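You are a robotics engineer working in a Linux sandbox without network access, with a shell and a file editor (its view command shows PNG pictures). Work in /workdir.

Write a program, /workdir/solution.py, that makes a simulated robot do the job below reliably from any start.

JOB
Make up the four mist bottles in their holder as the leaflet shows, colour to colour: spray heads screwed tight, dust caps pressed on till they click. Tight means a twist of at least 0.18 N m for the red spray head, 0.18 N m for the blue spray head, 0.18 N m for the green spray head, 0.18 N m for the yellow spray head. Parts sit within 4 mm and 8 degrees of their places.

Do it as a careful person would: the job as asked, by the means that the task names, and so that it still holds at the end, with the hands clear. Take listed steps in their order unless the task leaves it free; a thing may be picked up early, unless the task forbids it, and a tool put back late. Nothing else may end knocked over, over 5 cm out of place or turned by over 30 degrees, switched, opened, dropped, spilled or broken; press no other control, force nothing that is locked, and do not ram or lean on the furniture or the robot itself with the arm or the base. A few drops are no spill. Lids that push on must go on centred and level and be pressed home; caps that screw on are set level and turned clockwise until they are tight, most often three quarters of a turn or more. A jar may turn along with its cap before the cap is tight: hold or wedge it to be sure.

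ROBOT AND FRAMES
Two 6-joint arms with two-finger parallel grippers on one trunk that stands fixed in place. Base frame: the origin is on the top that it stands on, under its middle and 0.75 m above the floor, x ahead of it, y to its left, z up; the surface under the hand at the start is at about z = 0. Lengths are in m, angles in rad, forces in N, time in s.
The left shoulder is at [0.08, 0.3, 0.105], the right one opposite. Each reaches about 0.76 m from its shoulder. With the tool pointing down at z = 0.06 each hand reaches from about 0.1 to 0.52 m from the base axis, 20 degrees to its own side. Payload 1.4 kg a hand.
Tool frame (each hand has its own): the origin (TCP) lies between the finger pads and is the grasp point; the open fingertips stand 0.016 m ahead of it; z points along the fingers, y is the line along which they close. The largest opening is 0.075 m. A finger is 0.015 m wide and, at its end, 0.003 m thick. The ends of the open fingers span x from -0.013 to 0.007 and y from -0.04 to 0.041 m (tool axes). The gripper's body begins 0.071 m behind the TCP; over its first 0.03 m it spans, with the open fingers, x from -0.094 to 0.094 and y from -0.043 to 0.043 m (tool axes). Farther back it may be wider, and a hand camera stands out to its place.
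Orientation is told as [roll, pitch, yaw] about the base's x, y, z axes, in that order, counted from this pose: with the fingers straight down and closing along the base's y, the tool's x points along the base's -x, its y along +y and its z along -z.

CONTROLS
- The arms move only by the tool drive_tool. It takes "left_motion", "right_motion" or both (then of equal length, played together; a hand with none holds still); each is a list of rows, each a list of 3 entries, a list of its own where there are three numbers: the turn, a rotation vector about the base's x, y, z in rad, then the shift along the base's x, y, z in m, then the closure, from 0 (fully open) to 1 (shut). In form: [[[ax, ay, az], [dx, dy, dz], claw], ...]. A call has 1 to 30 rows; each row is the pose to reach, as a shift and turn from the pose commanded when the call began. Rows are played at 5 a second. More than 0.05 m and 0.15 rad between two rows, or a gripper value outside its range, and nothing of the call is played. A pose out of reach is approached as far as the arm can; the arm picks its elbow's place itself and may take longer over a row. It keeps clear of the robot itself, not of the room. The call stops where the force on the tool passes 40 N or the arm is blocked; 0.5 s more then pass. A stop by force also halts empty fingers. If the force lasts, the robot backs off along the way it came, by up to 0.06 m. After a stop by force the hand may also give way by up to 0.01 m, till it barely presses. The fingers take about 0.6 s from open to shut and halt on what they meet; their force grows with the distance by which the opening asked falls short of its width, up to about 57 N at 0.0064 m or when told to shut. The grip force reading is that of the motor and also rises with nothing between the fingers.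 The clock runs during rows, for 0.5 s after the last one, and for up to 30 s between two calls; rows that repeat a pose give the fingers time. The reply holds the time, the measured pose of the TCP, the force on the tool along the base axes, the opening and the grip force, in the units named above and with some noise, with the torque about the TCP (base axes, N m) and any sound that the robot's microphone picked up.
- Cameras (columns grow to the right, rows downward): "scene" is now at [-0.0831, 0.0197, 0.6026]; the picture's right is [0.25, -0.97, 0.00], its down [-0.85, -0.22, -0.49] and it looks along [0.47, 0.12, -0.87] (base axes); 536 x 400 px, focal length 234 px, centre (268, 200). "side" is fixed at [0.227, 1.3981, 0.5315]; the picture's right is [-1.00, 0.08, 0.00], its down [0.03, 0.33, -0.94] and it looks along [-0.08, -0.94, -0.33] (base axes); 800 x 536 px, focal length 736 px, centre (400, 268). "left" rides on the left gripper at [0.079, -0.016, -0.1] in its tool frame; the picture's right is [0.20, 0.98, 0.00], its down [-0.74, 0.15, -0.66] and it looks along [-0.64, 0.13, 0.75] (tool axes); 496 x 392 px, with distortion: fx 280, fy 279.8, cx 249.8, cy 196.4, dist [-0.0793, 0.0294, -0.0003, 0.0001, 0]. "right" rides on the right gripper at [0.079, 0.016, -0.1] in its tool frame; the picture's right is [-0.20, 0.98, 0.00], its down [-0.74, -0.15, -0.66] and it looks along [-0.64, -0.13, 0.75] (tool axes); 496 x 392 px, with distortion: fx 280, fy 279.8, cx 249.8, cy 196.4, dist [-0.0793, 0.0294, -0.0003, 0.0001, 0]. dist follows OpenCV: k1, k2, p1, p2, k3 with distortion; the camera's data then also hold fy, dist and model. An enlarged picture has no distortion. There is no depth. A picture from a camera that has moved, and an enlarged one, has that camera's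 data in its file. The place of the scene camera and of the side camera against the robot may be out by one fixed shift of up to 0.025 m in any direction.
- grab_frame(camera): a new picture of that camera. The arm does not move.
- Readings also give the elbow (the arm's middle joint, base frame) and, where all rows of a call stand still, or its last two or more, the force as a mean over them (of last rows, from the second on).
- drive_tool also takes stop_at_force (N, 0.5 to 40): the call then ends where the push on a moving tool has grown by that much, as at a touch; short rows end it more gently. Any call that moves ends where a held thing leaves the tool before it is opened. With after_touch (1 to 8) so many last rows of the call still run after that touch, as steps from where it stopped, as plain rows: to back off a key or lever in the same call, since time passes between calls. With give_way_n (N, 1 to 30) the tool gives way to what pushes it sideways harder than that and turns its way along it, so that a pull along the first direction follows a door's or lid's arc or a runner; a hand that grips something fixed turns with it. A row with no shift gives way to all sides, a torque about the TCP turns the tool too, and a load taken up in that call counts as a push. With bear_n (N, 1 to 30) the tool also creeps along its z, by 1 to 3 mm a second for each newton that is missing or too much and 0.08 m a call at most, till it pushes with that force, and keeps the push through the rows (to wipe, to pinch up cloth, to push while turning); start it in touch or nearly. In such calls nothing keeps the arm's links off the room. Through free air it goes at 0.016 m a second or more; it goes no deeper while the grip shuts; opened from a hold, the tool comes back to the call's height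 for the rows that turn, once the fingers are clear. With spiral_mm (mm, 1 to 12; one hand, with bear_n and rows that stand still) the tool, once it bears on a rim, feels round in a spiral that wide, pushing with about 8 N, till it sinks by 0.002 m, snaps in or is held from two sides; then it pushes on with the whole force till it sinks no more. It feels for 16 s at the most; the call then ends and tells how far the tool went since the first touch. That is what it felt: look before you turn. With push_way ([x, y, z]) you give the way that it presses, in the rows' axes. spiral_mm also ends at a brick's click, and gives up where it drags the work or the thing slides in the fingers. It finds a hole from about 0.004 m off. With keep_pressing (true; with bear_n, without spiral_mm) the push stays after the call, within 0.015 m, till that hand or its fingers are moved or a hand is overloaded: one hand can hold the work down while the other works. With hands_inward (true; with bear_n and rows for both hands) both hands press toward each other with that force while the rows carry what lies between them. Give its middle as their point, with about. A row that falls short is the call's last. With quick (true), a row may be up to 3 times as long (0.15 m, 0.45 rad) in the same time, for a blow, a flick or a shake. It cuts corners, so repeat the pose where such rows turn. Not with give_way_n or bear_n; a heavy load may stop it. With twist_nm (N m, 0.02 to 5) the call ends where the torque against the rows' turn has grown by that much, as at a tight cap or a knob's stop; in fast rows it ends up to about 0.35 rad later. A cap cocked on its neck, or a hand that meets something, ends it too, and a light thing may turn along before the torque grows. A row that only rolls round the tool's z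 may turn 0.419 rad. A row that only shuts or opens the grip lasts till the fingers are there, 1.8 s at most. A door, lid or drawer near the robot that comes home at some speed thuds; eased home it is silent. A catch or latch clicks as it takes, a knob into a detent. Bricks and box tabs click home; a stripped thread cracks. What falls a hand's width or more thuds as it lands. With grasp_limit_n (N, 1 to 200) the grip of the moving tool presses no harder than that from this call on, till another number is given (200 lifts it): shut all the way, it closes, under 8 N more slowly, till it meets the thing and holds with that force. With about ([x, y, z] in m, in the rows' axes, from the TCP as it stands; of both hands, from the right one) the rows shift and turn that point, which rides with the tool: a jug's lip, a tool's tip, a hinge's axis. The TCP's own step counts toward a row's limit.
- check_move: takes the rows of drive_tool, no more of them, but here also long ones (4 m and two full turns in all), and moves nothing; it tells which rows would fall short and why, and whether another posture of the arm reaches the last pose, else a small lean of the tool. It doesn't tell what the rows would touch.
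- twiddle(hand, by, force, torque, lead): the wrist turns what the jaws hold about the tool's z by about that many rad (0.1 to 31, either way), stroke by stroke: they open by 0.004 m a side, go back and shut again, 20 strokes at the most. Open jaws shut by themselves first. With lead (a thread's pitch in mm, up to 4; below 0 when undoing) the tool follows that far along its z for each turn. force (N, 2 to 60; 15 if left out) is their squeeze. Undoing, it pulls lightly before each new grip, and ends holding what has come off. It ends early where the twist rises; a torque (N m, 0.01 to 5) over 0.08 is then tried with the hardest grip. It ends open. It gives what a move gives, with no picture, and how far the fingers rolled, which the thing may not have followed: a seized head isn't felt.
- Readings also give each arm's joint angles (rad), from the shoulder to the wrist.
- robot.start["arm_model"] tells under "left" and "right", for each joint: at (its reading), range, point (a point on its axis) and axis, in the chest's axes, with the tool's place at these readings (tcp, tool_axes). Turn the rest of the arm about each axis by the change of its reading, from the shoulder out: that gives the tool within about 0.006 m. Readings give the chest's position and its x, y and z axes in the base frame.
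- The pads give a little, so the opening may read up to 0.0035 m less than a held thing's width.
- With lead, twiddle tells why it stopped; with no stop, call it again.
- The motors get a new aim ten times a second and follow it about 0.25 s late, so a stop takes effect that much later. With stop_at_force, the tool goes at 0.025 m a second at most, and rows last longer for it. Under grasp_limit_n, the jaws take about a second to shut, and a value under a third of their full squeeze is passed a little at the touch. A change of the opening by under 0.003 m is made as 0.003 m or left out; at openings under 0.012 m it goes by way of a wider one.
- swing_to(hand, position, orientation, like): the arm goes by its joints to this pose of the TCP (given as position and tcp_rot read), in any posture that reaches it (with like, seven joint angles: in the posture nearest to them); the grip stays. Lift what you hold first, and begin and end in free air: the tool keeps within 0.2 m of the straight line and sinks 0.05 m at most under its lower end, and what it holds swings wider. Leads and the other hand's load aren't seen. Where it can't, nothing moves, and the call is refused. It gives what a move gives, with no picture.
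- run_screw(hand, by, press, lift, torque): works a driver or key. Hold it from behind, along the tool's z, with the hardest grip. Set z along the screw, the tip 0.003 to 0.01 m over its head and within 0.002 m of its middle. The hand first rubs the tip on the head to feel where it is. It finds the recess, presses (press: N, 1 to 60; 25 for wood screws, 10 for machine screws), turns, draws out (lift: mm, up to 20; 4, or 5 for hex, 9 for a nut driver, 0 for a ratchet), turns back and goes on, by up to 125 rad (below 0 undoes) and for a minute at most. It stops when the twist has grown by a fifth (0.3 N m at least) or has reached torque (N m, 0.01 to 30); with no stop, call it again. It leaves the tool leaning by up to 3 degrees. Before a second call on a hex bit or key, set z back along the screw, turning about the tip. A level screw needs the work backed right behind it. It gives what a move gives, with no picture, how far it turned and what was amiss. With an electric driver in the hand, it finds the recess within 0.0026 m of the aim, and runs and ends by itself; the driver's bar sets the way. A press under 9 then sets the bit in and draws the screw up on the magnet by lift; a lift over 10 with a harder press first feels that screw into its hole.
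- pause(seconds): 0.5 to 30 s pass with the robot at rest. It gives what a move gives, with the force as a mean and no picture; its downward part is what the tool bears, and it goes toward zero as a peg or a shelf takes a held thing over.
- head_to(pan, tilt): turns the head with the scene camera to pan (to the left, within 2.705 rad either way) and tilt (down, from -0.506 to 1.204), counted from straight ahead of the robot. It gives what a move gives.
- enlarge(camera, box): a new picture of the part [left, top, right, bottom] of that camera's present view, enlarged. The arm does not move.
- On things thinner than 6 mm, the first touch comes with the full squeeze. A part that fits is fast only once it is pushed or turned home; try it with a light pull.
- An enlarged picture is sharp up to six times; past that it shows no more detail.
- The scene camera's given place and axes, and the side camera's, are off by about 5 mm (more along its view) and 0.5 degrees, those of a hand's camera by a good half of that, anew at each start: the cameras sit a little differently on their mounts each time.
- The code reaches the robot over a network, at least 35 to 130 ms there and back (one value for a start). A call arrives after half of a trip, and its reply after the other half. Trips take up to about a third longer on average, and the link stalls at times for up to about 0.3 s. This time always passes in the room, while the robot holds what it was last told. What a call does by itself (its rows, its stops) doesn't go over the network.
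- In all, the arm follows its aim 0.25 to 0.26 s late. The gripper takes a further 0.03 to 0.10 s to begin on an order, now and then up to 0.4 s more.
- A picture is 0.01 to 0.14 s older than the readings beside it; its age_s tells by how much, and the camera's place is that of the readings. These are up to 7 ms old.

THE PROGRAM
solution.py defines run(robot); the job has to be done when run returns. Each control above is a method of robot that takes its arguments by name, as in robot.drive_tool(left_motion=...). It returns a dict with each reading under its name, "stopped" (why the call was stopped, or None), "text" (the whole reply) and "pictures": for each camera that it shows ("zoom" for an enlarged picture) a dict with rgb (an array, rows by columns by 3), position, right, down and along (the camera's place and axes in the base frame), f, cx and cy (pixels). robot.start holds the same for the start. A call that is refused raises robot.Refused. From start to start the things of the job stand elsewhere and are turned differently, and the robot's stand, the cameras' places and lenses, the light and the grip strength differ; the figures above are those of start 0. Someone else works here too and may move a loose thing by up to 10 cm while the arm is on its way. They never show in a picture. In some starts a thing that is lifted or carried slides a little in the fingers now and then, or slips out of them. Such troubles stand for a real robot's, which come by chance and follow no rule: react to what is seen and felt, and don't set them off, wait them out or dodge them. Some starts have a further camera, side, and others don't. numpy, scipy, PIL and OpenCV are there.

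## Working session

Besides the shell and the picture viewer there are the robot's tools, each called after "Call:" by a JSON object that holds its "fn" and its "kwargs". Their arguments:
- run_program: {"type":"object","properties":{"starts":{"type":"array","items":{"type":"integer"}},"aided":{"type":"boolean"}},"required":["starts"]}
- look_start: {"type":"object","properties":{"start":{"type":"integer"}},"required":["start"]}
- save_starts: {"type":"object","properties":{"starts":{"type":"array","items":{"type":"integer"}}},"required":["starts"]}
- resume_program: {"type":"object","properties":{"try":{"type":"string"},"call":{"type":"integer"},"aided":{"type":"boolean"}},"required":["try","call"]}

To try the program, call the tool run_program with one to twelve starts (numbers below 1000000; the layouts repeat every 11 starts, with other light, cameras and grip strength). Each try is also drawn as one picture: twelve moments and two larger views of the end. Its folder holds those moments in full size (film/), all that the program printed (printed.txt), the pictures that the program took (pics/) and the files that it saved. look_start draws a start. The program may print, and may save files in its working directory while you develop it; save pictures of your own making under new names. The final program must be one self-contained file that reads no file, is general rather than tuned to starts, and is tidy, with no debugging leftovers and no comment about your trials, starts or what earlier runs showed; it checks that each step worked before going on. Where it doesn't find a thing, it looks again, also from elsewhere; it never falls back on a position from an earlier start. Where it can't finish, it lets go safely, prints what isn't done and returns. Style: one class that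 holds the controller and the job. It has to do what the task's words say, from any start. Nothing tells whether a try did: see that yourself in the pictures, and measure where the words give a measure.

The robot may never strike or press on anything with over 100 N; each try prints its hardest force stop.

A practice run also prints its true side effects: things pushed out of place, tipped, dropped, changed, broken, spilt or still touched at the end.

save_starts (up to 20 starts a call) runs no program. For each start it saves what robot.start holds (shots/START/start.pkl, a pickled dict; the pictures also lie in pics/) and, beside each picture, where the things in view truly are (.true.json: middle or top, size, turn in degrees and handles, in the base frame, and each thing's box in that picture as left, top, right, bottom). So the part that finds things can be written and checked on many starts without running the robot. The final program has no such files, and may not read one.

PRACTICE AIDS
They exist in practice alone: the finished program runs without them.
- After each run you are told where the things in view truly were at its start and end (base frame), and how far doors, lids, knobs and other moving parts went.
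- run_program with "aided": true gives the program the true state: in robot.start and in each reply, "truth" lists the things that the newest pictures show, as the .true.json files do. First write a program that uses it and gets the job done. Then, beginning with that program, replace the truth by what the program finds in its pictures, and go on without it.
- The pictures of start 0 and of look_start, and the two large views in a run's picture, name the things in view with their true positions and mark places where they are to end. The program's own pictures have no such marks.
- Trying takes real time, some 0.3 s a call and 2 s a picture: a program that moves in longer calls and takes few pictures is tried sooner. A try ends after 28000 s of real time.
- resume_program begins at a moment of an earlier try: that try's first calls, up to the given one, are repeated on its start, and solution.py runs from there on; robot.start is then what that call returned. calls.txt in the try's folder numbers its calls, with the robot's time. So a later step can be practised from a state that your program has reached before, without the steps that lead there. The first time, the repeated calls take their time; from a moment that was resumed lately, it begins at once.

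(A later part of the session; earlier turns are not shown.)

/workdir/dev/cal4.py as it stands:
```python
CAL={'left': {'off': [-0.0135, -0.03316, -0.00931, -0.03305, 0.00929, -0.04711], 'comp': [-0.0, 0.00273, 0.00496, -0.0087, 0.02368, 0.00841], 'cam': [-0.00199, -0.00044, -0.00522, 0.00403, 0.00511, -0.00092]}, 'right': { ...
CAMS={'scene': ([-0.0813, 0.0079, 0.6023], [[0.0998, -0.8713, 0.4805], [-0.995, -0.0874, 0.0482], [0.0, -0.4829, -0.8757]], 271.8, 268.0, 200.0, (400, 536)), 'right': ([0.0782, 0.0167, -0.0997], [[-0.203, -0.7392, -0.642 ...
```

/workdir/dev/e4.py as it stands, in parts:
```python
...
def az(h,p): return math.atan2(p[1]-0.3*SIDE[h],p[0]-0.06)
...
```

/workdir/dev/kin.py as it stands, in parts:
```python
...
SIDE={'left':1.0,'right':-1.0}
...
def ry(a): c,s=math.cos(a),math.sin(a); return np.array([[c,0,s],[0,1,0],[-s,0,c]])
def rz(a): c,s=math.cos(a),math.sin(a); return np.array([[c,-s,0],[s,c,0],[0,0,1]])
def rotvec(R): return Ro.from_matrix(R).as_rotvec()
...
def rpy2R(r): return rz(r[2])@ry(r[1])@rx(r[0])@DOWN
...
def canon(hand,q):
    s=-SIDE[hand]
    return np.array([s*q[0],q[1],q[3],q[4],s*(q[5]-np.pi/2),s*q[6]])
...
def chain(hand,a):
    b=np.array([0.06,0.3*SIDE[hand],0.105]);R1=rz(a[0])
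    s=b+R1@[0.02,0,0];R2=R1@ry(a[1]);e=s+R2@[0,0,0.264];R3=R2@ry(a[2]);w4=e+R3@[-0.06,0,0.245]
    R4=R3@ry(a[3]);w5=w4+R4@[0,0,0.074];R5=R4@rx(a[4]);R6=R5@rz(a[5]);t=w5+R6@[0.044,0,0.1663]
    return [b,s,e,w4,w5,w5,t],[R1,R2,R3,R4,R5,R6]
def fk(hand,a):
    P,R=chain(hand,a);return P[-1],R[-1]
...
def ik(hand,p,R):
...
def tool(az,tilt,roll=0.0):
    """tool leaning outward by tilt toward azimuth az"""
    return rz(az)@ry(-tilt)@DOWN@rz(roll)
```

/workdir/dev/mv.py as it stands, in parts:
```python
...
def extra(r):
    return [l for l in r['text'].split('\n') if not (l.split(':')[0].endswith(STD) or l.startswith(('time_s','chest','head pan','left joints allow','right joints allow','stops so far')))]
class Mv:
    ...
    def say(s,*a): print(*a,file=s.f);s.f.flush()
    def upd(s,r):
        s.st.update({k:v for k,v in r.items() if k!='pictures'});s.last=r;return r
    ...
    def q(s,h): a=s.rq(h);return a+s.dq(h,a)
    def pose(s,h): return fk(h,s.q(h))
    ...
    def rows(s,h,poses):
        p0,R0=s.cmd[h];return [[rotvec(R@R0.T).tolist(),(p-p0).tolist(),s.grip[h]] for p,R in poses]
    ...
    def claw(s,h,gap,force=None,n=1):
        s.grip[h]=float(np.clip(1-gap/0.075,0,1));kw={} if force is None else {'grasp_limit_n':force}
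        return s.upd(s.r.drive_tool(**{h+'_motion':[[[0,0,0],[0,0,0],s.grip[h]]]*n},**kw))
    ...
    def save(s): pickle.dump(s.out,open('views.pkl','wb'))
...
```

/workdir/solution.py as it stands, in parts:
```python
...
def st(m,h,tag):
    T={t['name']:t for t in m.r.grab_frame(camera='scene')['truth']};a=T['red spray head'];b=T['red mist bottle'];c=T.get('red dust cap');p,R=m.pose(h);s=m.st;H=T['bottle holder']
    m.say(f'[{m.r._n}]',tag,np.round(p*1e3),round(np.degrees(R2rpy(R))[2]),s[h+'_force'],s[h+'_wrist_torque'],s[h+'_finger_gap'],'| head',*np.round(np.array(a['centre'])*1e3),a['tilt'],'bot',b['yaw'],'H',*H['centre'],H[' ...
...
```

View /tmp/g.png

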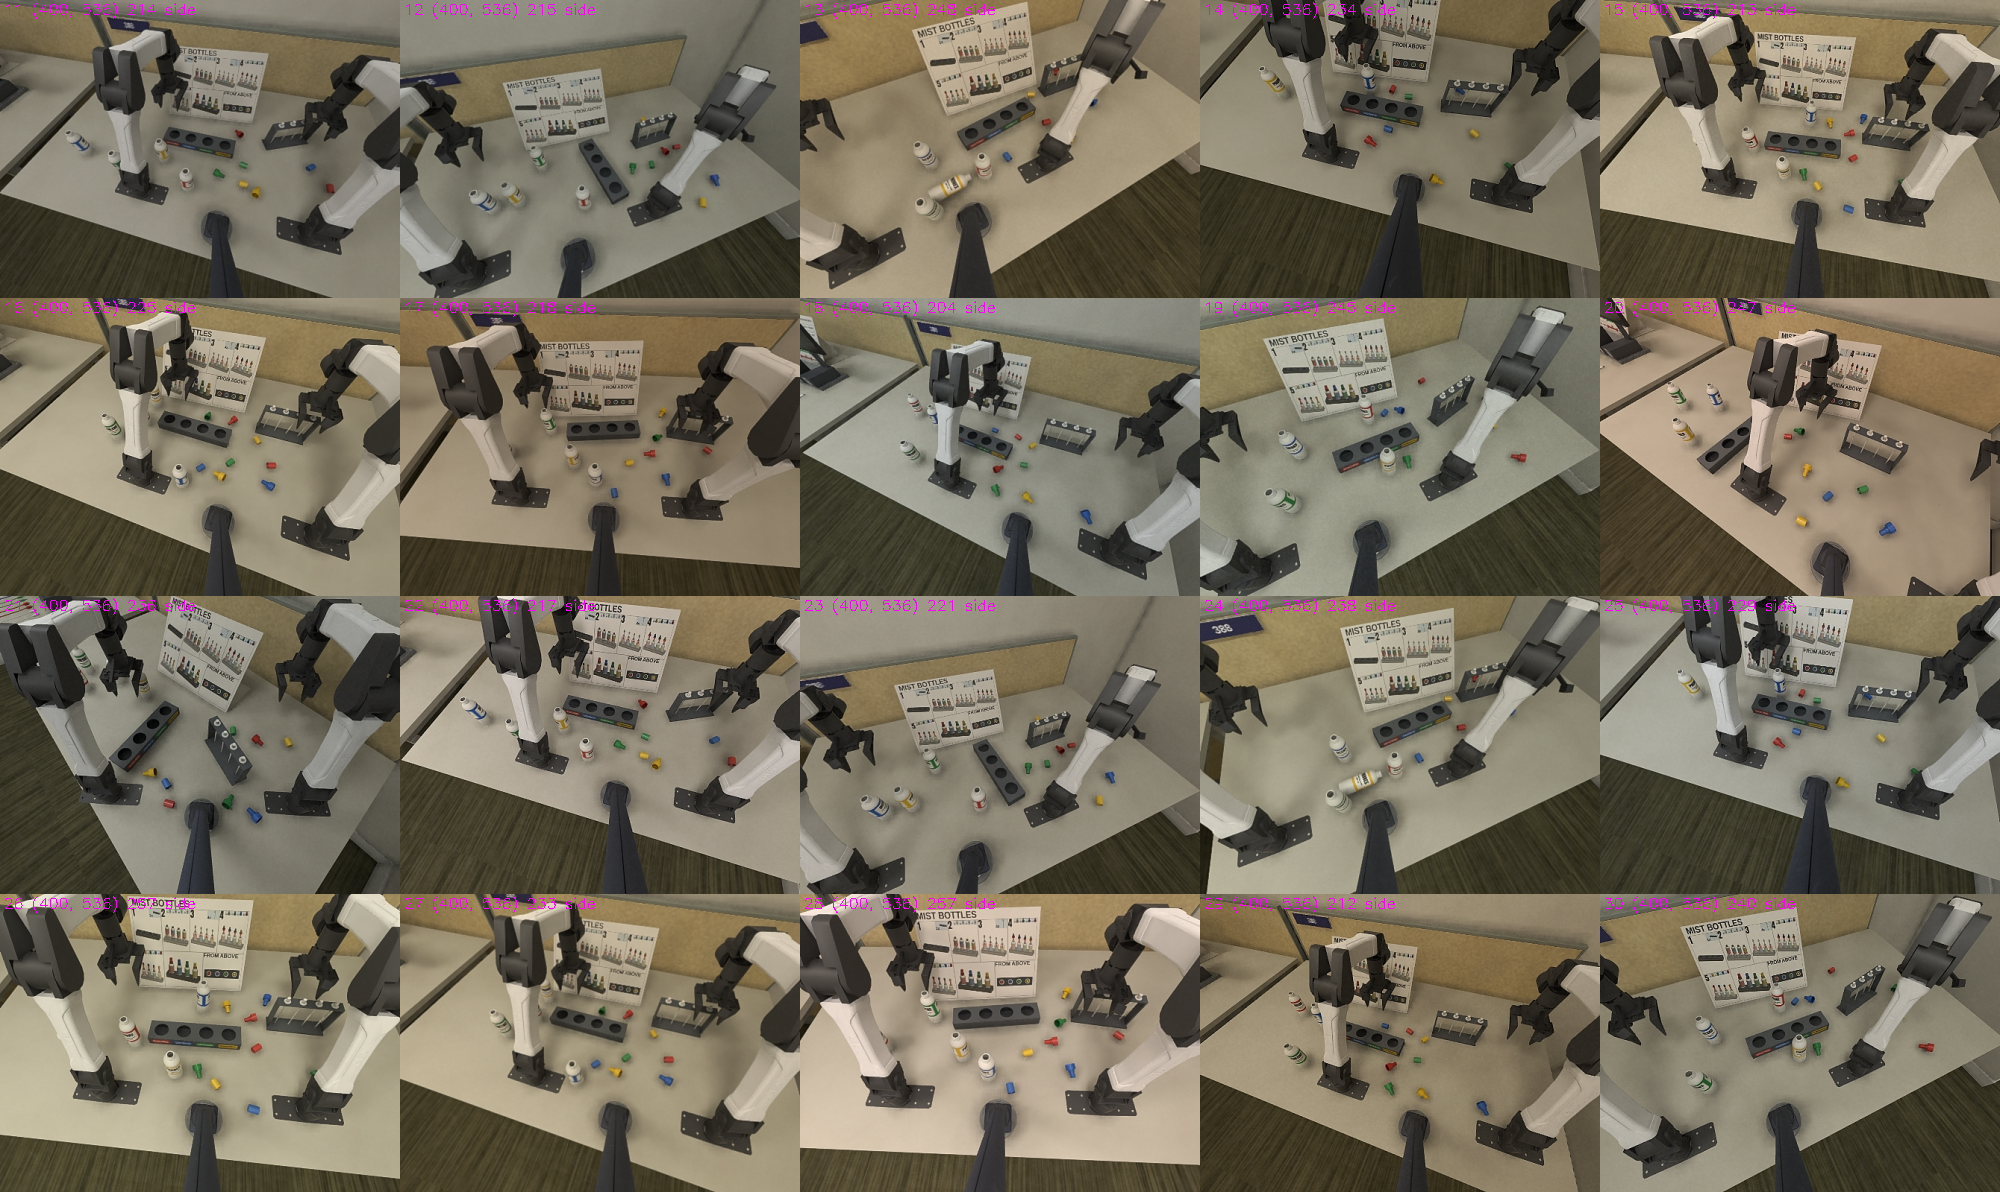

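```bash
cd /workdir; python3 - <<'E'
import pickle,cv2,numpy as np
ims=[]
for s in (1,2,8,9,10,7):
    d=pickle.load(open(f'shots/{s}/start.pkl','rb'))
    p=d['pictures']['side'];ims.append(cv2.resize(p['rgb'],(500,335),interpolation=cv2.INTER_AREA))
    p=d['pictures']['scene'];k=250
    X,Y=np.meshgrid(1.0-np.arange(335)/k,1.0-np.arange(500)/k,indexing='ij');P=np.stack([X,Y,0*X],-1)-p['position']
    c=P@np.array([p['right'],p['down'],p['along']]).T;u=(c[...,:2]/np.maximum(c[...,2:],1e-3)*p['f']+[p['cx'],p['cy']]).astype(np.float32)
    im=cv2.remap(p['rgb'],u[...,0],u[...,1],cv2.INTER_LINEAR)
    for y in np.arange(-1,1,.2):
        for x in np.arange(-.2,1,.2):cv2.circle(im,(int((1-y)*k),int((1-x)*k)),1,(255,0,255),-1)
    cv2.circle(im,(250,250),4,(255,0,255),1);cv2.putText(im,str(s),(3,14),0,.5,(255,0,255),1);ims.append(im)
    print(s,d['left_position'],d['right_position'])
cv2.imwrite('/tmp/g.png',np.vstack([np.hstack(ims[i:i+4]) for i in range(0,12,4)])[...,::-1])
E
```

```text
1 [0.3986, 0.2963, 0.1242] [0.188, -0.6252, 0.1192]
2 [0.3973, 0.2964, 0.1182] [0.1884, -0.6248, 0.1198]
8 [0.3984, 0.2961, 0.1126] [0.1866, -0.6281, 0.1201]
9 [0.3987, 0.2963, 0.1056] [0.4, -0.2962, 0.1179]
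10 [0.3952, 0.2964, 0.1185] [0.3956, -0.2967, 0.1249]
7 [0.3987, 0.2961, 0.1126] [0.3975, -0.2967, 0.1199]
```

View /tmp/g.png

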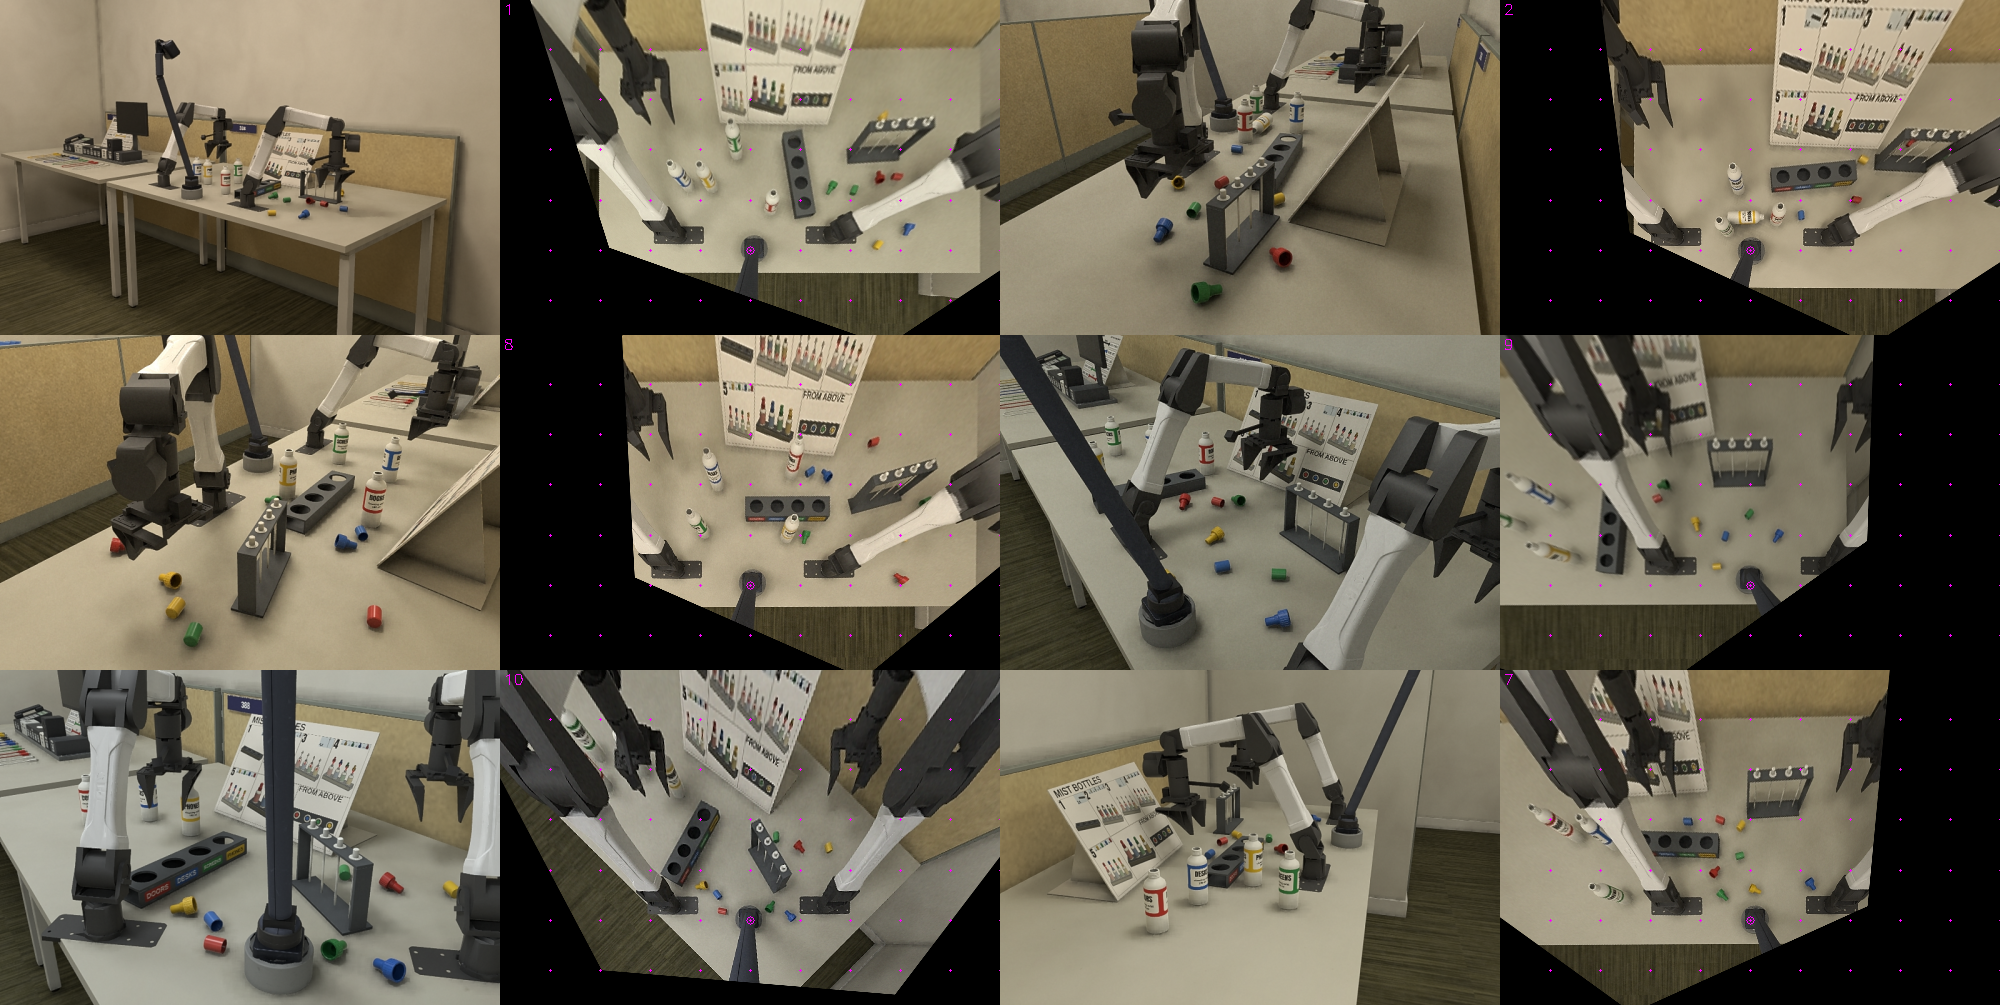

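```bash
cd /workdir/dev; cat > e13.py <<'E'
CAL={h:{'off':[0]*6,'comp':[0]*6} for h in SIDE}
PARK=np.array([0,-0.9,1.25,1.3,0,0])
def both(m,A):
    a0={h:m.q(h) for h in A};n=1
    while True:
        ps={h:[fk(h,a0[h]+(A[h]-a0[h])*k/n) for k in range(n+1)] for h in A}
        if all(np.linalg.norm(p[k][0]-p[k+1][0])<0.04 and np.linalg.norm(rotvec(p[k][1]@p[k+1][1].T))<0.125 for p in ps.values() for k in range(n)):break
        n+=1
    for k in range(1,n+1,30):
        r=m.upd(m.r.drive_tool(**{h+'_motion':m.rows(h,ps[h][k:k+30]) for h in A}))
        for h in A:m.cmd[h]=ps[h][k:k+30][-1]
    if extra(r):m.say(extra(r))
def shot(m,cam,tag,box=None):
    r=m.r.enlarge(camera=cam,box=box) if box else m.r.grab_frame(camera=cam)
    m.out.append((cam,tag,dict(m.st,pictures=None,truth=None,cmd=dict(m.cmd)),r['pictures']['zoom' if box else cam],r.get('truth')));return r
def run(robot):
    t0=time.time();m=Mv(robot);rng=np.random.default_rng(1)
    A={}
    for h in SIDE:
        p,R=m.pose(h);a=az(h,p);A[h]=ik(h,p+Z*0.09-rz(a)@[0.03,0,0],tool(a,0.45))
    both(m,A);both(m,{h:PARK for h in SIDE});m.say('parked',m.st['time_s'],time.time()-t0)
    T={}
    for pan in (0.75,0,-0.75):
        m.upd(robot.head_to(pan=pan,tilt=0.95));r=shot(m,'scene','wide')
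        for t in r['truth']:T[t['name'],tuple(t['centre'])]=t
        for x in (0,160,320):
            for y in (60,190):shot(m,'scene','tile',[x,y,x+216,y+161])
    m.say('survey',m.st['time_s'],time.time()-t0)
    X=np.array([t['centre'] for t in T.values() if 'tube' not in t['name']])
    for h in SIDE:
        b=np.array([0.06,0.3*SIDE[h],0]);cands=[]
        while len(cands)<22:
            a=rng.uniform([-1.3,-1.0,0.9,-0.3,-0.9,-1.9],[1.3,0.9,2.7,1.5,0.9,1.9]);P,R=chain(h,a);p=P[-1];R=R[-1];C=p+R@[0.08,0,-0.1]
            pts=np.array([p,C,p+R@[-0.094,0,-0.06],P[3],P[4]])
            if pts[:,2].min()<0.22 or p[2]>0.4 or np.hypot(*(pts-b)[:,:2].T).max()>0.36 or np.hypot(*(pts[:3]-b)[:,:2].T).min()<0.13 or np.hypot(*pts[:,:2].T).min()<0.17:continue
            if h=='right' and a[0]<-0.6 and X[:,1].min()>-0.5:continue
            d=(X-C)/np.linalg.norm(X-C,axis=1)[:,None]@R;v=(d@[-0.64,0,0.77]>0.78)&(d[:,2]>0.75)
            if v.sum()>=4:cands.append(a)
        cur=np.array([0,-0.3,1.7,1.2,0,0]);both(m,{h:cur})
        while cands:
            i=int(np.argmin([np.abs(c-cur).max() for c in cands]));cur=cands.pop(i);both(m,{h:cur});shot(m,h,'cal')
        both(m,{h:np.array([0,-0.3,1.7,1.2,0,0])})
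        for g in (0.075,0.045,0.015):
            m.claw(h,g);shot(m,h,'fingers');shot(m,h,'fingers',[130,110,390,315])
        m.claw(h,0.075);both(m,{h:PARK});m.say(h,m.st['time_s'],time.time()-t0)
    m.save();print(t0,time.time())
E
cat kin.py cal4.py mv.py e4.py e13.py > ../solution.py
```

```text
(no output)
```

Call:
{"fn": "run_program", "kwargs": {"starts": [32,35,39], "aided": true}}

```text
start 32: the program ran to its end; ended at 121 s after 140 calls; force stops 0; side effects: none; picture: runs/022_start32/film.png
truly, at the start (base frame, m): bottle holder middle [0.286, 0.22, 0.02], turned -29.0 degrees; red mist bottle middle [0.524, 0.554, 0.068], turned -59.0 degrees; dip tube middle [0.269, -0.036, 0.077], turned -150.0 degrees; blue mist bottle middle [0.584, 0.412, 0.068], turned 35.0 degrees; dip tube middle [0.228, -0.06, 0.077], turned -150.0 degrees; green mist bottle middle [0.643, 0.582, 0.068], turned -65.0 degrees; dip tube middle [0.186, -0.085, 0.077], turned -150.0 degrees; yellow mist bottle middle [0.501, 0.272, 0.068], turned 123.0 degrees; dip tube middle [0.145, -0.109, 0.077], turned -150.0 degrees; red spray head middle [0.281, -0.198, 0.013], turned -39.0 degrees; red dust cap middle [0.035, 0.103, 0.012], turned 168.0 degrees; blue spray head middle [0.018, -0.158, 0.013], turned 130.0 degrees; blue dust cap middle [0.099, 0.122, 0.012], turned 127.0 degrees; green spray head middle [0.054, -0.085, 0.013], turned 56.0 degrees; green dust cap middle [0.32, -0.107, 0.012], turned -88.0 degrees; yellow spray head middle [0.132, 0.184, 0.013], turned -172.0 degrees
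truly, at the end (base frame, m): bottle holder middle [0.286, 0.22, 0.02], turned -29.0 degrees; red mist bottle middle [0.524, 0.554, 0.068], turned -59.0 degrees; dip tube middle [0.269, -0.036, 0.077], turned -150.0 degrees; blue mist bottle middle [0.584, 0.412, 0.068], turned 35.0 degrees; dip tube middle [0.228, -0.06, 0.077], turned -150.0 degrees; green mist bottle middle [0.643, 0.582, 0.068], turned -65.0 degrees; dip tube middle [0.186, -0.085, 0.077], turned -150.0 degrees; yellow mist bottle middle [0.501, 0.272, 0.068], turned 123.0 degrees; dip tube middle [0.145, -0.109, 0.077], turned -150.0 degrees; red spray head middle [0.281, -0.198, 0.013], turned -39.0 degrees; red dust cap middle [0.035, 0.103, 0.012], turned 168.0 degrees; blue spray head middle [0.018, -0.158, 0.013], turned 130.0 degrees; blue dust cap middle [0.099, 0.122, 0.012], turned 127.0 degrees; green spray head middle [0.054, -0.085, 0.013], turned 56.0 degrees; green dust cap middle [0.32, -0.107, 0.012], turned -88.0 degrees; yellow spray head middle [0.132, 0.184, 0.013], turned -172.0 degrees
1798144219.2735817 1798144340.8687978

start 35: the program crashed; ended at 14 s after 27 calls; force stops 0; side effects: none; picture: runs/022_start35/film.png
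truly, at the start (base frame, m): bottle holder middle [0.285, -0.228, 0.02], turned -85.0 degrees; red mist bottle middle [0.125, -0.094, 0.068], turned 108.0 degrees; dip tube middle [0.351, -0.504, 0.077], turned -93.0 degrees; blue mist bottle middle [0.246, 0.053, 0.068], turned -77.0 degrees; dip tube middle [0.348, -0.552, 0.077], turned -93.0 degrees; green mist bottle middle [0.082, 0.093, 0.068], turned -55.0 degrees; dip tube middle [0.346, -0.6, 0.077], turned -93.0 degrees; yellow mist bottle middle [0.129, 0.022, 0.023], turned 2.0 degrees; dip tube middle [0.343, -0.648, 0.077], turned -93.0 degrees; red spray head middle [0.428, -0.611, 0.013], turned -129.0 degrees; red dust cap middle [0.202, -0.399, 0.012], turned -11.0 degrees; blue spray head middle [0.195, -0.633, 0.013], turned 9.0 degrees; blue dust cap middle [0.142, -0.189, 0.012], turned 95.0 degrees; green spray head middle [0.359, -0.738, 0.013], turned 146.0 degrees; green dust cap middle [0.208, -0.536, 0.012], turned -168.0 degrees; yellow spray head middle [0.1, -0.441, 0.013], turned -132.0 degrees
truly, at the end (base frame, m): bottle holder middle [0.285, -0.228, 0.02], turned -85.0 degrees; red mist bottle middle [0.125, -0.094, 0.068], turned 108.0 degrees; dip tube middle [0.351, -0.504, 0.077], turned -93.0 degrees; blue mist bottle middle [0.246, 0.053, 0.068], turned -77.0 degrees; dip tube middle [0.348, -0.552, 0.077], turned -93.0 degrees; green mist bottle middle [0.082, 0.093, 0.068], turned -55.0 degrees; dip tube middle [0.346, -0.6, 0.077], turned -93.0 degrees; yellow mist bottle middle [0.129, 0.022, 0.023], turned 2.0 degrees; dip tube middle [0.343, -0.648, 0.077], turned -93.0 degrees; red spray head middle [0.428, -0.611, 0.013], turned -129.0 degrees; red dust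 cap middle [0.202, -0.399, 0.012], turned -11.0 degrees; blue spray head middle [0.195, -0.633, 0.013], turned 9.0 degrees; blue dust cap middle [0.142, -0.189, 0.012], turned 95.0 degrees; green spray head middle [0.359, -0.738, 0.013], turned 146.0 degrees; green dust cap middle [0.208, -0.536, 0.012], turned -168.0 degrees; yellow spray head middle [0.1, -0.441, 0.013], turned -132.0 degrees
Traceback (most recent call last):
  File "solution.py", line 180, in run
    cur=np.array([0,-0.3,1.7,1.2,0,0]);both(m,{h:cur})
                                       ~~~~^^^^^^^^^^^
  File "solution.py", line 151, in both
    r=m.upd(m.r.drive_tool(**{h+'_motion':m.rows(h,ps[h][k:k+30]) for h in A}))
            ~~~~~~~~~~~~~~^^^^^^^^^^^^^^^^^^^^^^^^^^^^^^^^^^^^^^^^^^^^^^^^^^^^
Refused: row 1 steps farther than a row can; nothing moved

start 39: the program ran to its end; ended at 124 s after 140 calls; force stops 0; side effects: none; picture: runs/022_start39/film.png
truly, at the start (base frame, m): bottle holder middle [0.361, 0.022, 0.02], turned 97.0 degrees; red mist bottle middle [0.223, 0.397, 0.068], turned -138.0 degrees; dip tube middle [0.381, -0.288, 0.077], turned -98.0 degrees; blue mist bottle middle [0.135, 0.037, 0.068], turned -118.0 degrees; dip tube middle [0.375, -0.336, 0.077], turned -98.0 degrees; green mist bottle middle [0.355, 0.25, 0.068], turned 53.0 degrees; dip tube middle [0.369, -0.383, 0.077], turned -98.0 degrees; yellow mist bottle middle [0.2, 0.125, 0.068], turned 179.0 degrees; dip tube middle [0.362, -0.431, 0.077], turned -98.0 degrees; red spray head middle [0.26, -0.172, 0.013], turned -180.0 degrees; red dust cap middle [0.293, -0.411, 0.012], turned 136.0 degrees; blue spray head middle [0.154, -0.226, 0.013], turned -77.0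 degrees; blue dust cap middle [0.092, -0.033, 0.012], turned 102.0 degrees; green spray head middle [0.346, -0.216, 0.013], turned 35.0 degrees; green dust cap middle [0.136, -0.391, 0.012], turned 33.0 degrees; yellow spray head middle [0.486, -0.251, 0.013], turned -119.0 degrees
truly, at the end (base frame, m): bottle holder middle [0.361, 0.022, 0.02], turned 97.0 degrees; red mist bottle middle [0.223, 0.397, 0.068], turned -138.0 degrees; dip tube middle [0.381, -0.288, 0.077], turned -98.0 degrees; blue mist bottle middle [0.135, 0.037, 0.068], turned -118.0 degrees; dip tube middle [0.375, -0.336, 0.077], turned -98.0 degrees; green mist bottle middle [0.355, 0.25, 0.068], turned 53.0 degrees; dip tube middle [0.369, -0.383, 0.077], turned -98.0 degrees; yellow mist bottle middle [0.2, 0.125, 0.068], turned 179.0 degrees; dip tube middle [0.362, -0.431, 0.077], turned -98.0 degrees; red spray head middle [0.26, -0.172, 0.013], turned -180.0 degrees; red dust cap middle [0.293, -0.411, 0.012], turned 136.0 degrees; blue spray head middle [0.154, -0.226, 0.013], turned -77.0 degrees; blue dust cap middle [0.092, -0.033, 0.012], turned 102.0 degrees; green spray head middle [0.346, -0.216, 0.013], turned 35.0 degrees; green dust cap middle [0.136, -0.391, 0.012], turned 33.0 degrees; yellow spray head middle [0.486, -0.251, 0.013], turned -119.0 degrees
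1798144223.8047638 1798144336.9880397
```

```bash
cd /workdir; tail -n 20 runs/02[123]*/log.txt | cut -c1-200
```

```text
==> runs/022_start32/log.txt <==
parked 4.0 2.5898208618164062
survey 9.4 18.23206663131714
left 70.3 71.80366468429565
right 120.6 121.55064082145691

==> runs/022_start35/log.txt <==
["right hand out of reach, approached as far as the arm can: row 11 (row 11: the arm can't take that pose from this posture; short by 0.025 m and 0.087 rad)"]
parked 5.8 3.770078182220459
survey 12.5 20.614118337631226

==> runs/022_start39/log.txt <==
parked 4.0 2.438863754272461
survey 10.2 14.524425745010376
left 70.3 61.34558033943176
right 123.5 113.10985159873962
```

```bash
cd /workdir; python3 - <<'E'
import pickle,cv2,numpy as np
V=pickle.load(open('runs/022_start39/views.pkl','rb'))
W=pickle.load(open('runs/022_start32/views.pkl','rb'))
ims=[V[i][3]['rgb'] for i in (7,10,11,12)]+[W[i][3]['rgb'] for i in (0,7,10,11)]
print([im.shape for im in ims],V[10][3]['f'],V[10][3].keys())
ims=[cv2.resize(i,(536,400)) for i in ims]
cv2.imwrite('/tmp/g.png',np.vstack([np.hstack(ims[i:i+4]) for i in (0,4)])[...,::-1])
E
```

```text
[(400, 536, 3), (400, 536, 3), (400, 536, 3), (400, 536, 3), (400, 536, 3), (400, 536, 3), (400, 536, 3), (400, 536, 3)] 621.1 dict_keys(['position', 'right', 'down', 'along', 'f', 'cx', 'cy', 'age_s', 'rgb'])
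```

View /tmp/g.png

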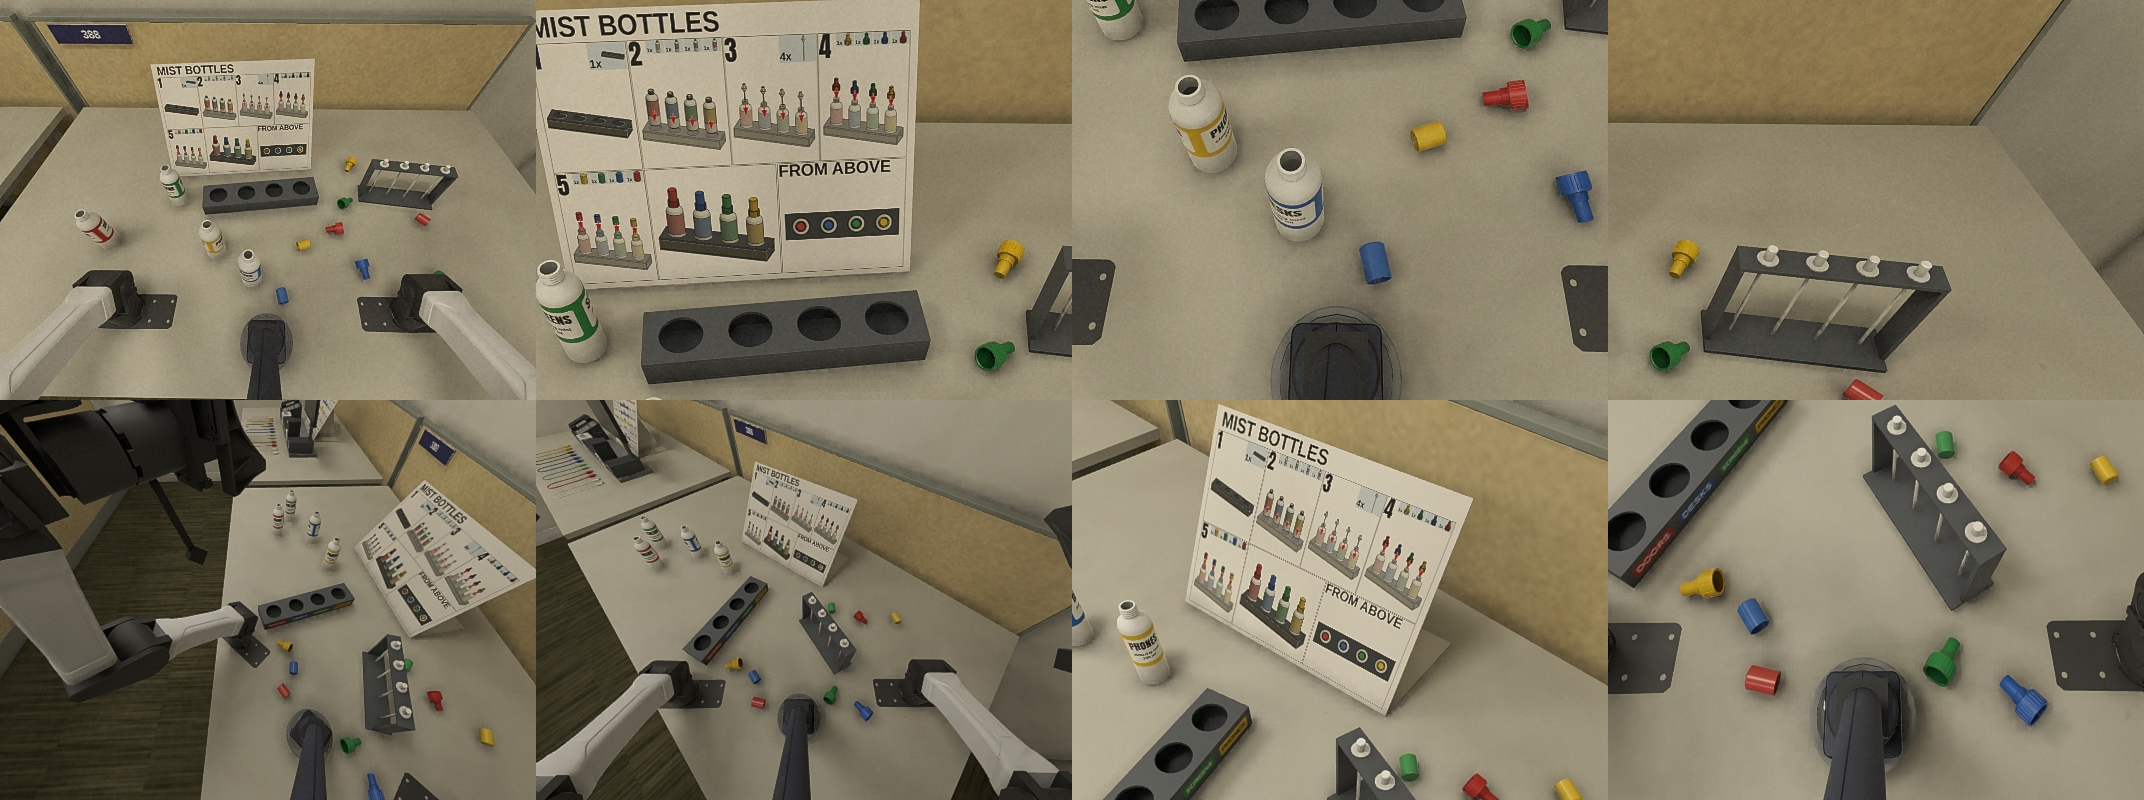

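```bash
cd /workdir; python3 - <<'E'
import pickle,cv2,numpy as np,json,sys
sys.path.insert(0,'dev')
from kin import *
from scipy.optimize import least_squares
def gains(rgb):
    x=rgb.reshape(-1,3).astype(float);v=x.max(1);s=1-x.min(1)/(v+1);k=(v>np.percentile(v,45))&(s<0.36)&(v<250)
    m=np.median(x[k],0);return 150/m
H=np.zeros((120,360),np.float32);G=[]
for s in range(31):
    d=pickle.load(open(f'shots/{s}/start.pkl','rb'))
    for c in('scene','left','right'):
        p=d['pictures'][c];g=gains(p['rgb']);G.append(150/g);im=cv2.GaussianBlur(p['rgb'].astype(np.float32),(0,0),0.7)*g.astype(np.float32)
        hsv=cv2.cvtColor(im,cv2.COLOR_RGB2HSV);S=(im.max(2)-im.min(2))/(im.max(2)+10)
        np.add.at(H,(np.clip((S*120).astype(int),0,119),hsv[...,0].astype(int)%360),1)
G=np.array(G);print('table rgb',G.min(0),G.max(0),(G[:,0]/G[:,2]).min(),(G[:,0]/G[:,2]).max())
im=cv2.applyColorMap(np.clip(np.log1p(H[::-1])*32,0,255).astype(np.uint8),cv2.COLORMAP_VIRIDIS);im=cv2.resize(im,None,fx=3,fy=3,interpolation=0)
for h in range(0,360,30):cv2.putText(im,str(h),(h*3,12),0,.4,(255,255,255))
for s in range(0,10):cv2.putText(im,str(s/10),(980,360-s*36),0,.4,(255,255,255))
cv2.imwrite('/tmp/g.png',im)
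W=pickle.load(open('runs/022_start32/views.pkl','rb'));V=pickle.load(open('runs/022_start39/views.pkl','rb'))
for p,U in ((W[10][3],[(146,5),(400,97),(316,314),(114,202)]),(V[7][3],[(151,66),(315,58),(311,168),(173,177)])):
    R=np.array([p['right'],p['down'],p['along']]).T
    def res(x):
        X=np.array([[0,x[3]/2,x[4]],[0,-x[3]/2,x[4]],[0,-x[3]/2,0],[0,x[3]/2,0]])@ry(x[5]).T@rz(x[2]).T+[x[0],x[1],0];c=(X-p['position'])@R
        return (c[:,:2]/c[:,2:]*p['f']+[p['cx'],p['cy']]-U).ravel()
    s=least_squares(res,[.5,0,0,.42,.3,.5]);print(np.round(s.x,3),np.round(s.fun,1))
E
```

```text
table rgb [111. 109.  91.] [195. 179. 159.] 1.050420168067227 1.4814814814814814
[ 0.565  0.104 -0.645  0.441  0.314  0.512] [-0.5  0.6  0.7 -0.3 -0.8 -0.   0.5 -0.2]
[0.478 0.081 0.087 0.451 0.317 0.54 ] [-0.4 -0.5 -0.5  0.6  0.6  0.   0.4 -0.1]
```

View /tmp/g.png

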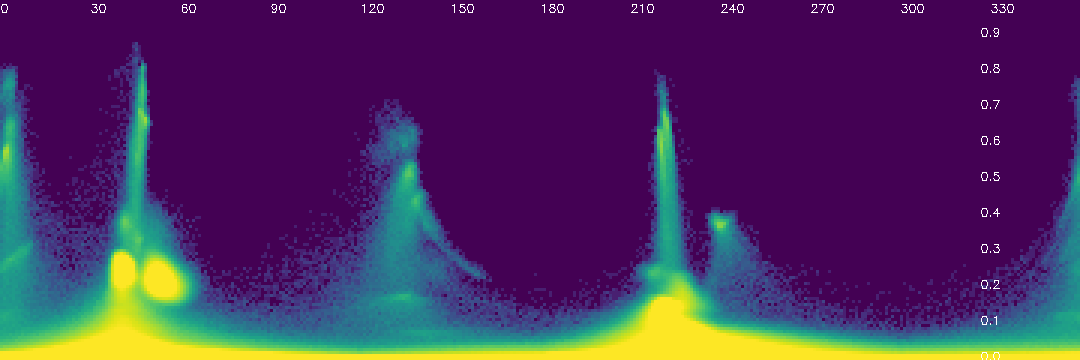

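```bash
cd /workdir; python3 - <<'E'
import pickle,cv2,numpy as np,json,sys
sys.path.insert(0,'dev')
from kin import *
np.set_printoptions(precision=5,suppress=True,linewidth=170)
for h in SIDE:
    M=[];E=[]
    for s in range(31):
        d=pickle.load(open(f'shots/{s}/start.pkl','rb'));p=d['pictures'][h];R=rpy2R(d[h+'_tcp_rot']);C=np.array([p['right'],p['down'],p['along']]).T
        M.append(np.r_[R.T@(np.array(p['position'])-d[h+'_position']),rotvec(R.T@C),p['f'],p['fy'],p['cx'],p['cy'],p['dist'][:2]])
        E.append(ik(h,np.array(d[h+'_position']),R)-canon(h,d[h+'_joint angles']))
    M=np.array(M);print(M.mean(0),M.std(0),np.mean(E,0),np.std(E,0),sep='\n')
print({k:v for k,v in p.items() if k!='rgb'})
V=pickle.load(open('runs/022_start39/views.pkl','rb'))
F=[v for v in V if v[1]=='fingers'];print([(v[0],v[2][v[0]+'_finger_gap']) for v in F]);print({k:v for k,v in F[1][3].items() if k!='rgb'})
for h in SIDE:
  M=[]
  for v in V:
    if v[0]==h and v[1]=='cal':
        d=v[2];p=v[3];R=rpy2R(d[h+'_tcp_rot']);C=np.array([p['right'],p['down'],p['along']]).T
        M.append(np.r_[R.T@(np.array(p['position'])-d[h+'_position']),rotvec(R.T@C),ik(h,np.array(d[h+'_position']),R)-canon(h,d[h+'_joint angles']),ik(h,*d['cmd'][h])-canon(h,d[h+'_joint angles'])])
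  print(np.mean(M,0),np.std(M,0),sep='\n')
ims=[cv2.resize(F[i][3]['rgb'],(496,392)) for i in (1,3,5,7)]+[V[i][3]['rgb'] for i in (24,30,52,60)]
ims=[np.clip((i/255.)**0.6*255,0,255).astype(np.uint8) for i in ims]
cv2.imwrite('/tmp/g.png',np.vstack([np.hstack(ims[i:i+4]) for i in (0,4)])[...,::-1])
E
```

```text
[  0.07875  -0.01624  -0.10011  -0.59939  -0.48813   1.30397 280.      279.8     249.8     196.4      -0.0793    0.0294 ]
[0.00075 0.00064 0.00016 0.00136 0.00131 0.00091 0.      0.      0.      0.      0.      0.     ]
[-0.00026 -0.00003  0.00026 -0.00009 -0.00009 -0.00036]
[0.00046 0.00093 0.00124 0.00111 0.00077 0.00053]
[  0.07864   0.01625  -0.09955  -0.51535  -0.63229   1.69015 280.      279.8     249.8     196.4      -0.0793    0.0294 ]
[0.00039 0.00035 0.00023 0.00103 0.00131 0.00071 0.      0.      0.      0.      0.      0.     ]
[ 0.00001 -0.0003  -0.00025 -0.00004 -0.00009 -0.00009]
[0.00077 0.00092 0.00132 0.00106 0.0006  0.00083]
{'position': array([ 0.1099, -0.6088,  0.2168]), 'right': array([ 0.2058,  0.9786, -0.0004]), 'down': array([ 0.737 , -0.1548,  0.6579]), 'along': array([ 0.6438, -0.1357, -0.7531]), 'f': 280.0, 'cx': 249.8, 'cy': 196.4, 'fy': 279.8, 'dist': array([-0.0793,  0.0294, -0.0003,  0.0001,  0.    ]), 'model': 'radial', 'age_s': 0.047}
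[('left', 0.0749), ('left', 0.0749), ('left', 0.045), ('left', 0.045), ('left', 0.0151), ('left', 0.0151), ('right', 0.0749), ('right', 0.0749), ('right', 0.045), ('right', 0.045), ('right', 0.0151), ('right', 0.0151)]
{'position': array([0.2009, 0.281 , 0.2738]), 'right': array([-0.1724,  0.9799, -0.0997]), 'down': array([0.2936, 0.1478, 0.9444]), 'along': array([ 0.9402,  0.1335, -0.3132]), 'f': 514.7, 'cx': 228.1, 'cy': 162.8, 'age_s': 0.029}
[ 0.07809 -0.01627 -0.09916 -0.59972 -0.48823  1.30381 -0.00009  0.00024 -0.00029 -0.00013 -0.00024  0.00009 -0.00071 -0.00119 -0.00078  0.00158  0.00024  0.00005]
[0.0005  0.00053 0.00035 0.00124 0.00148 0.00109 0.00112 0.00105 0.00143 0.00162 0.00115 0.00155 0.00654 0.0041  0.00813 0.00763 0.00893 0.00696]
[ 0.07876  0.01638 -0.09933 -0.51553 -0.63226  1.6894   0.00037  0.00009 -0.00015 -0.00011  0.0003   0.00056 -0.      -0.00035  0.00019  0.00137  0.00013 -0.00026]
[0.00033 0.00033 0.00029 0.00106 0.00131 0.00085 0.00144 0.00082 0.00082 0.00131 0.0015  0.00151 0.00747 0.00351 0.00716 0.00642 0.00817 0.00554]
```

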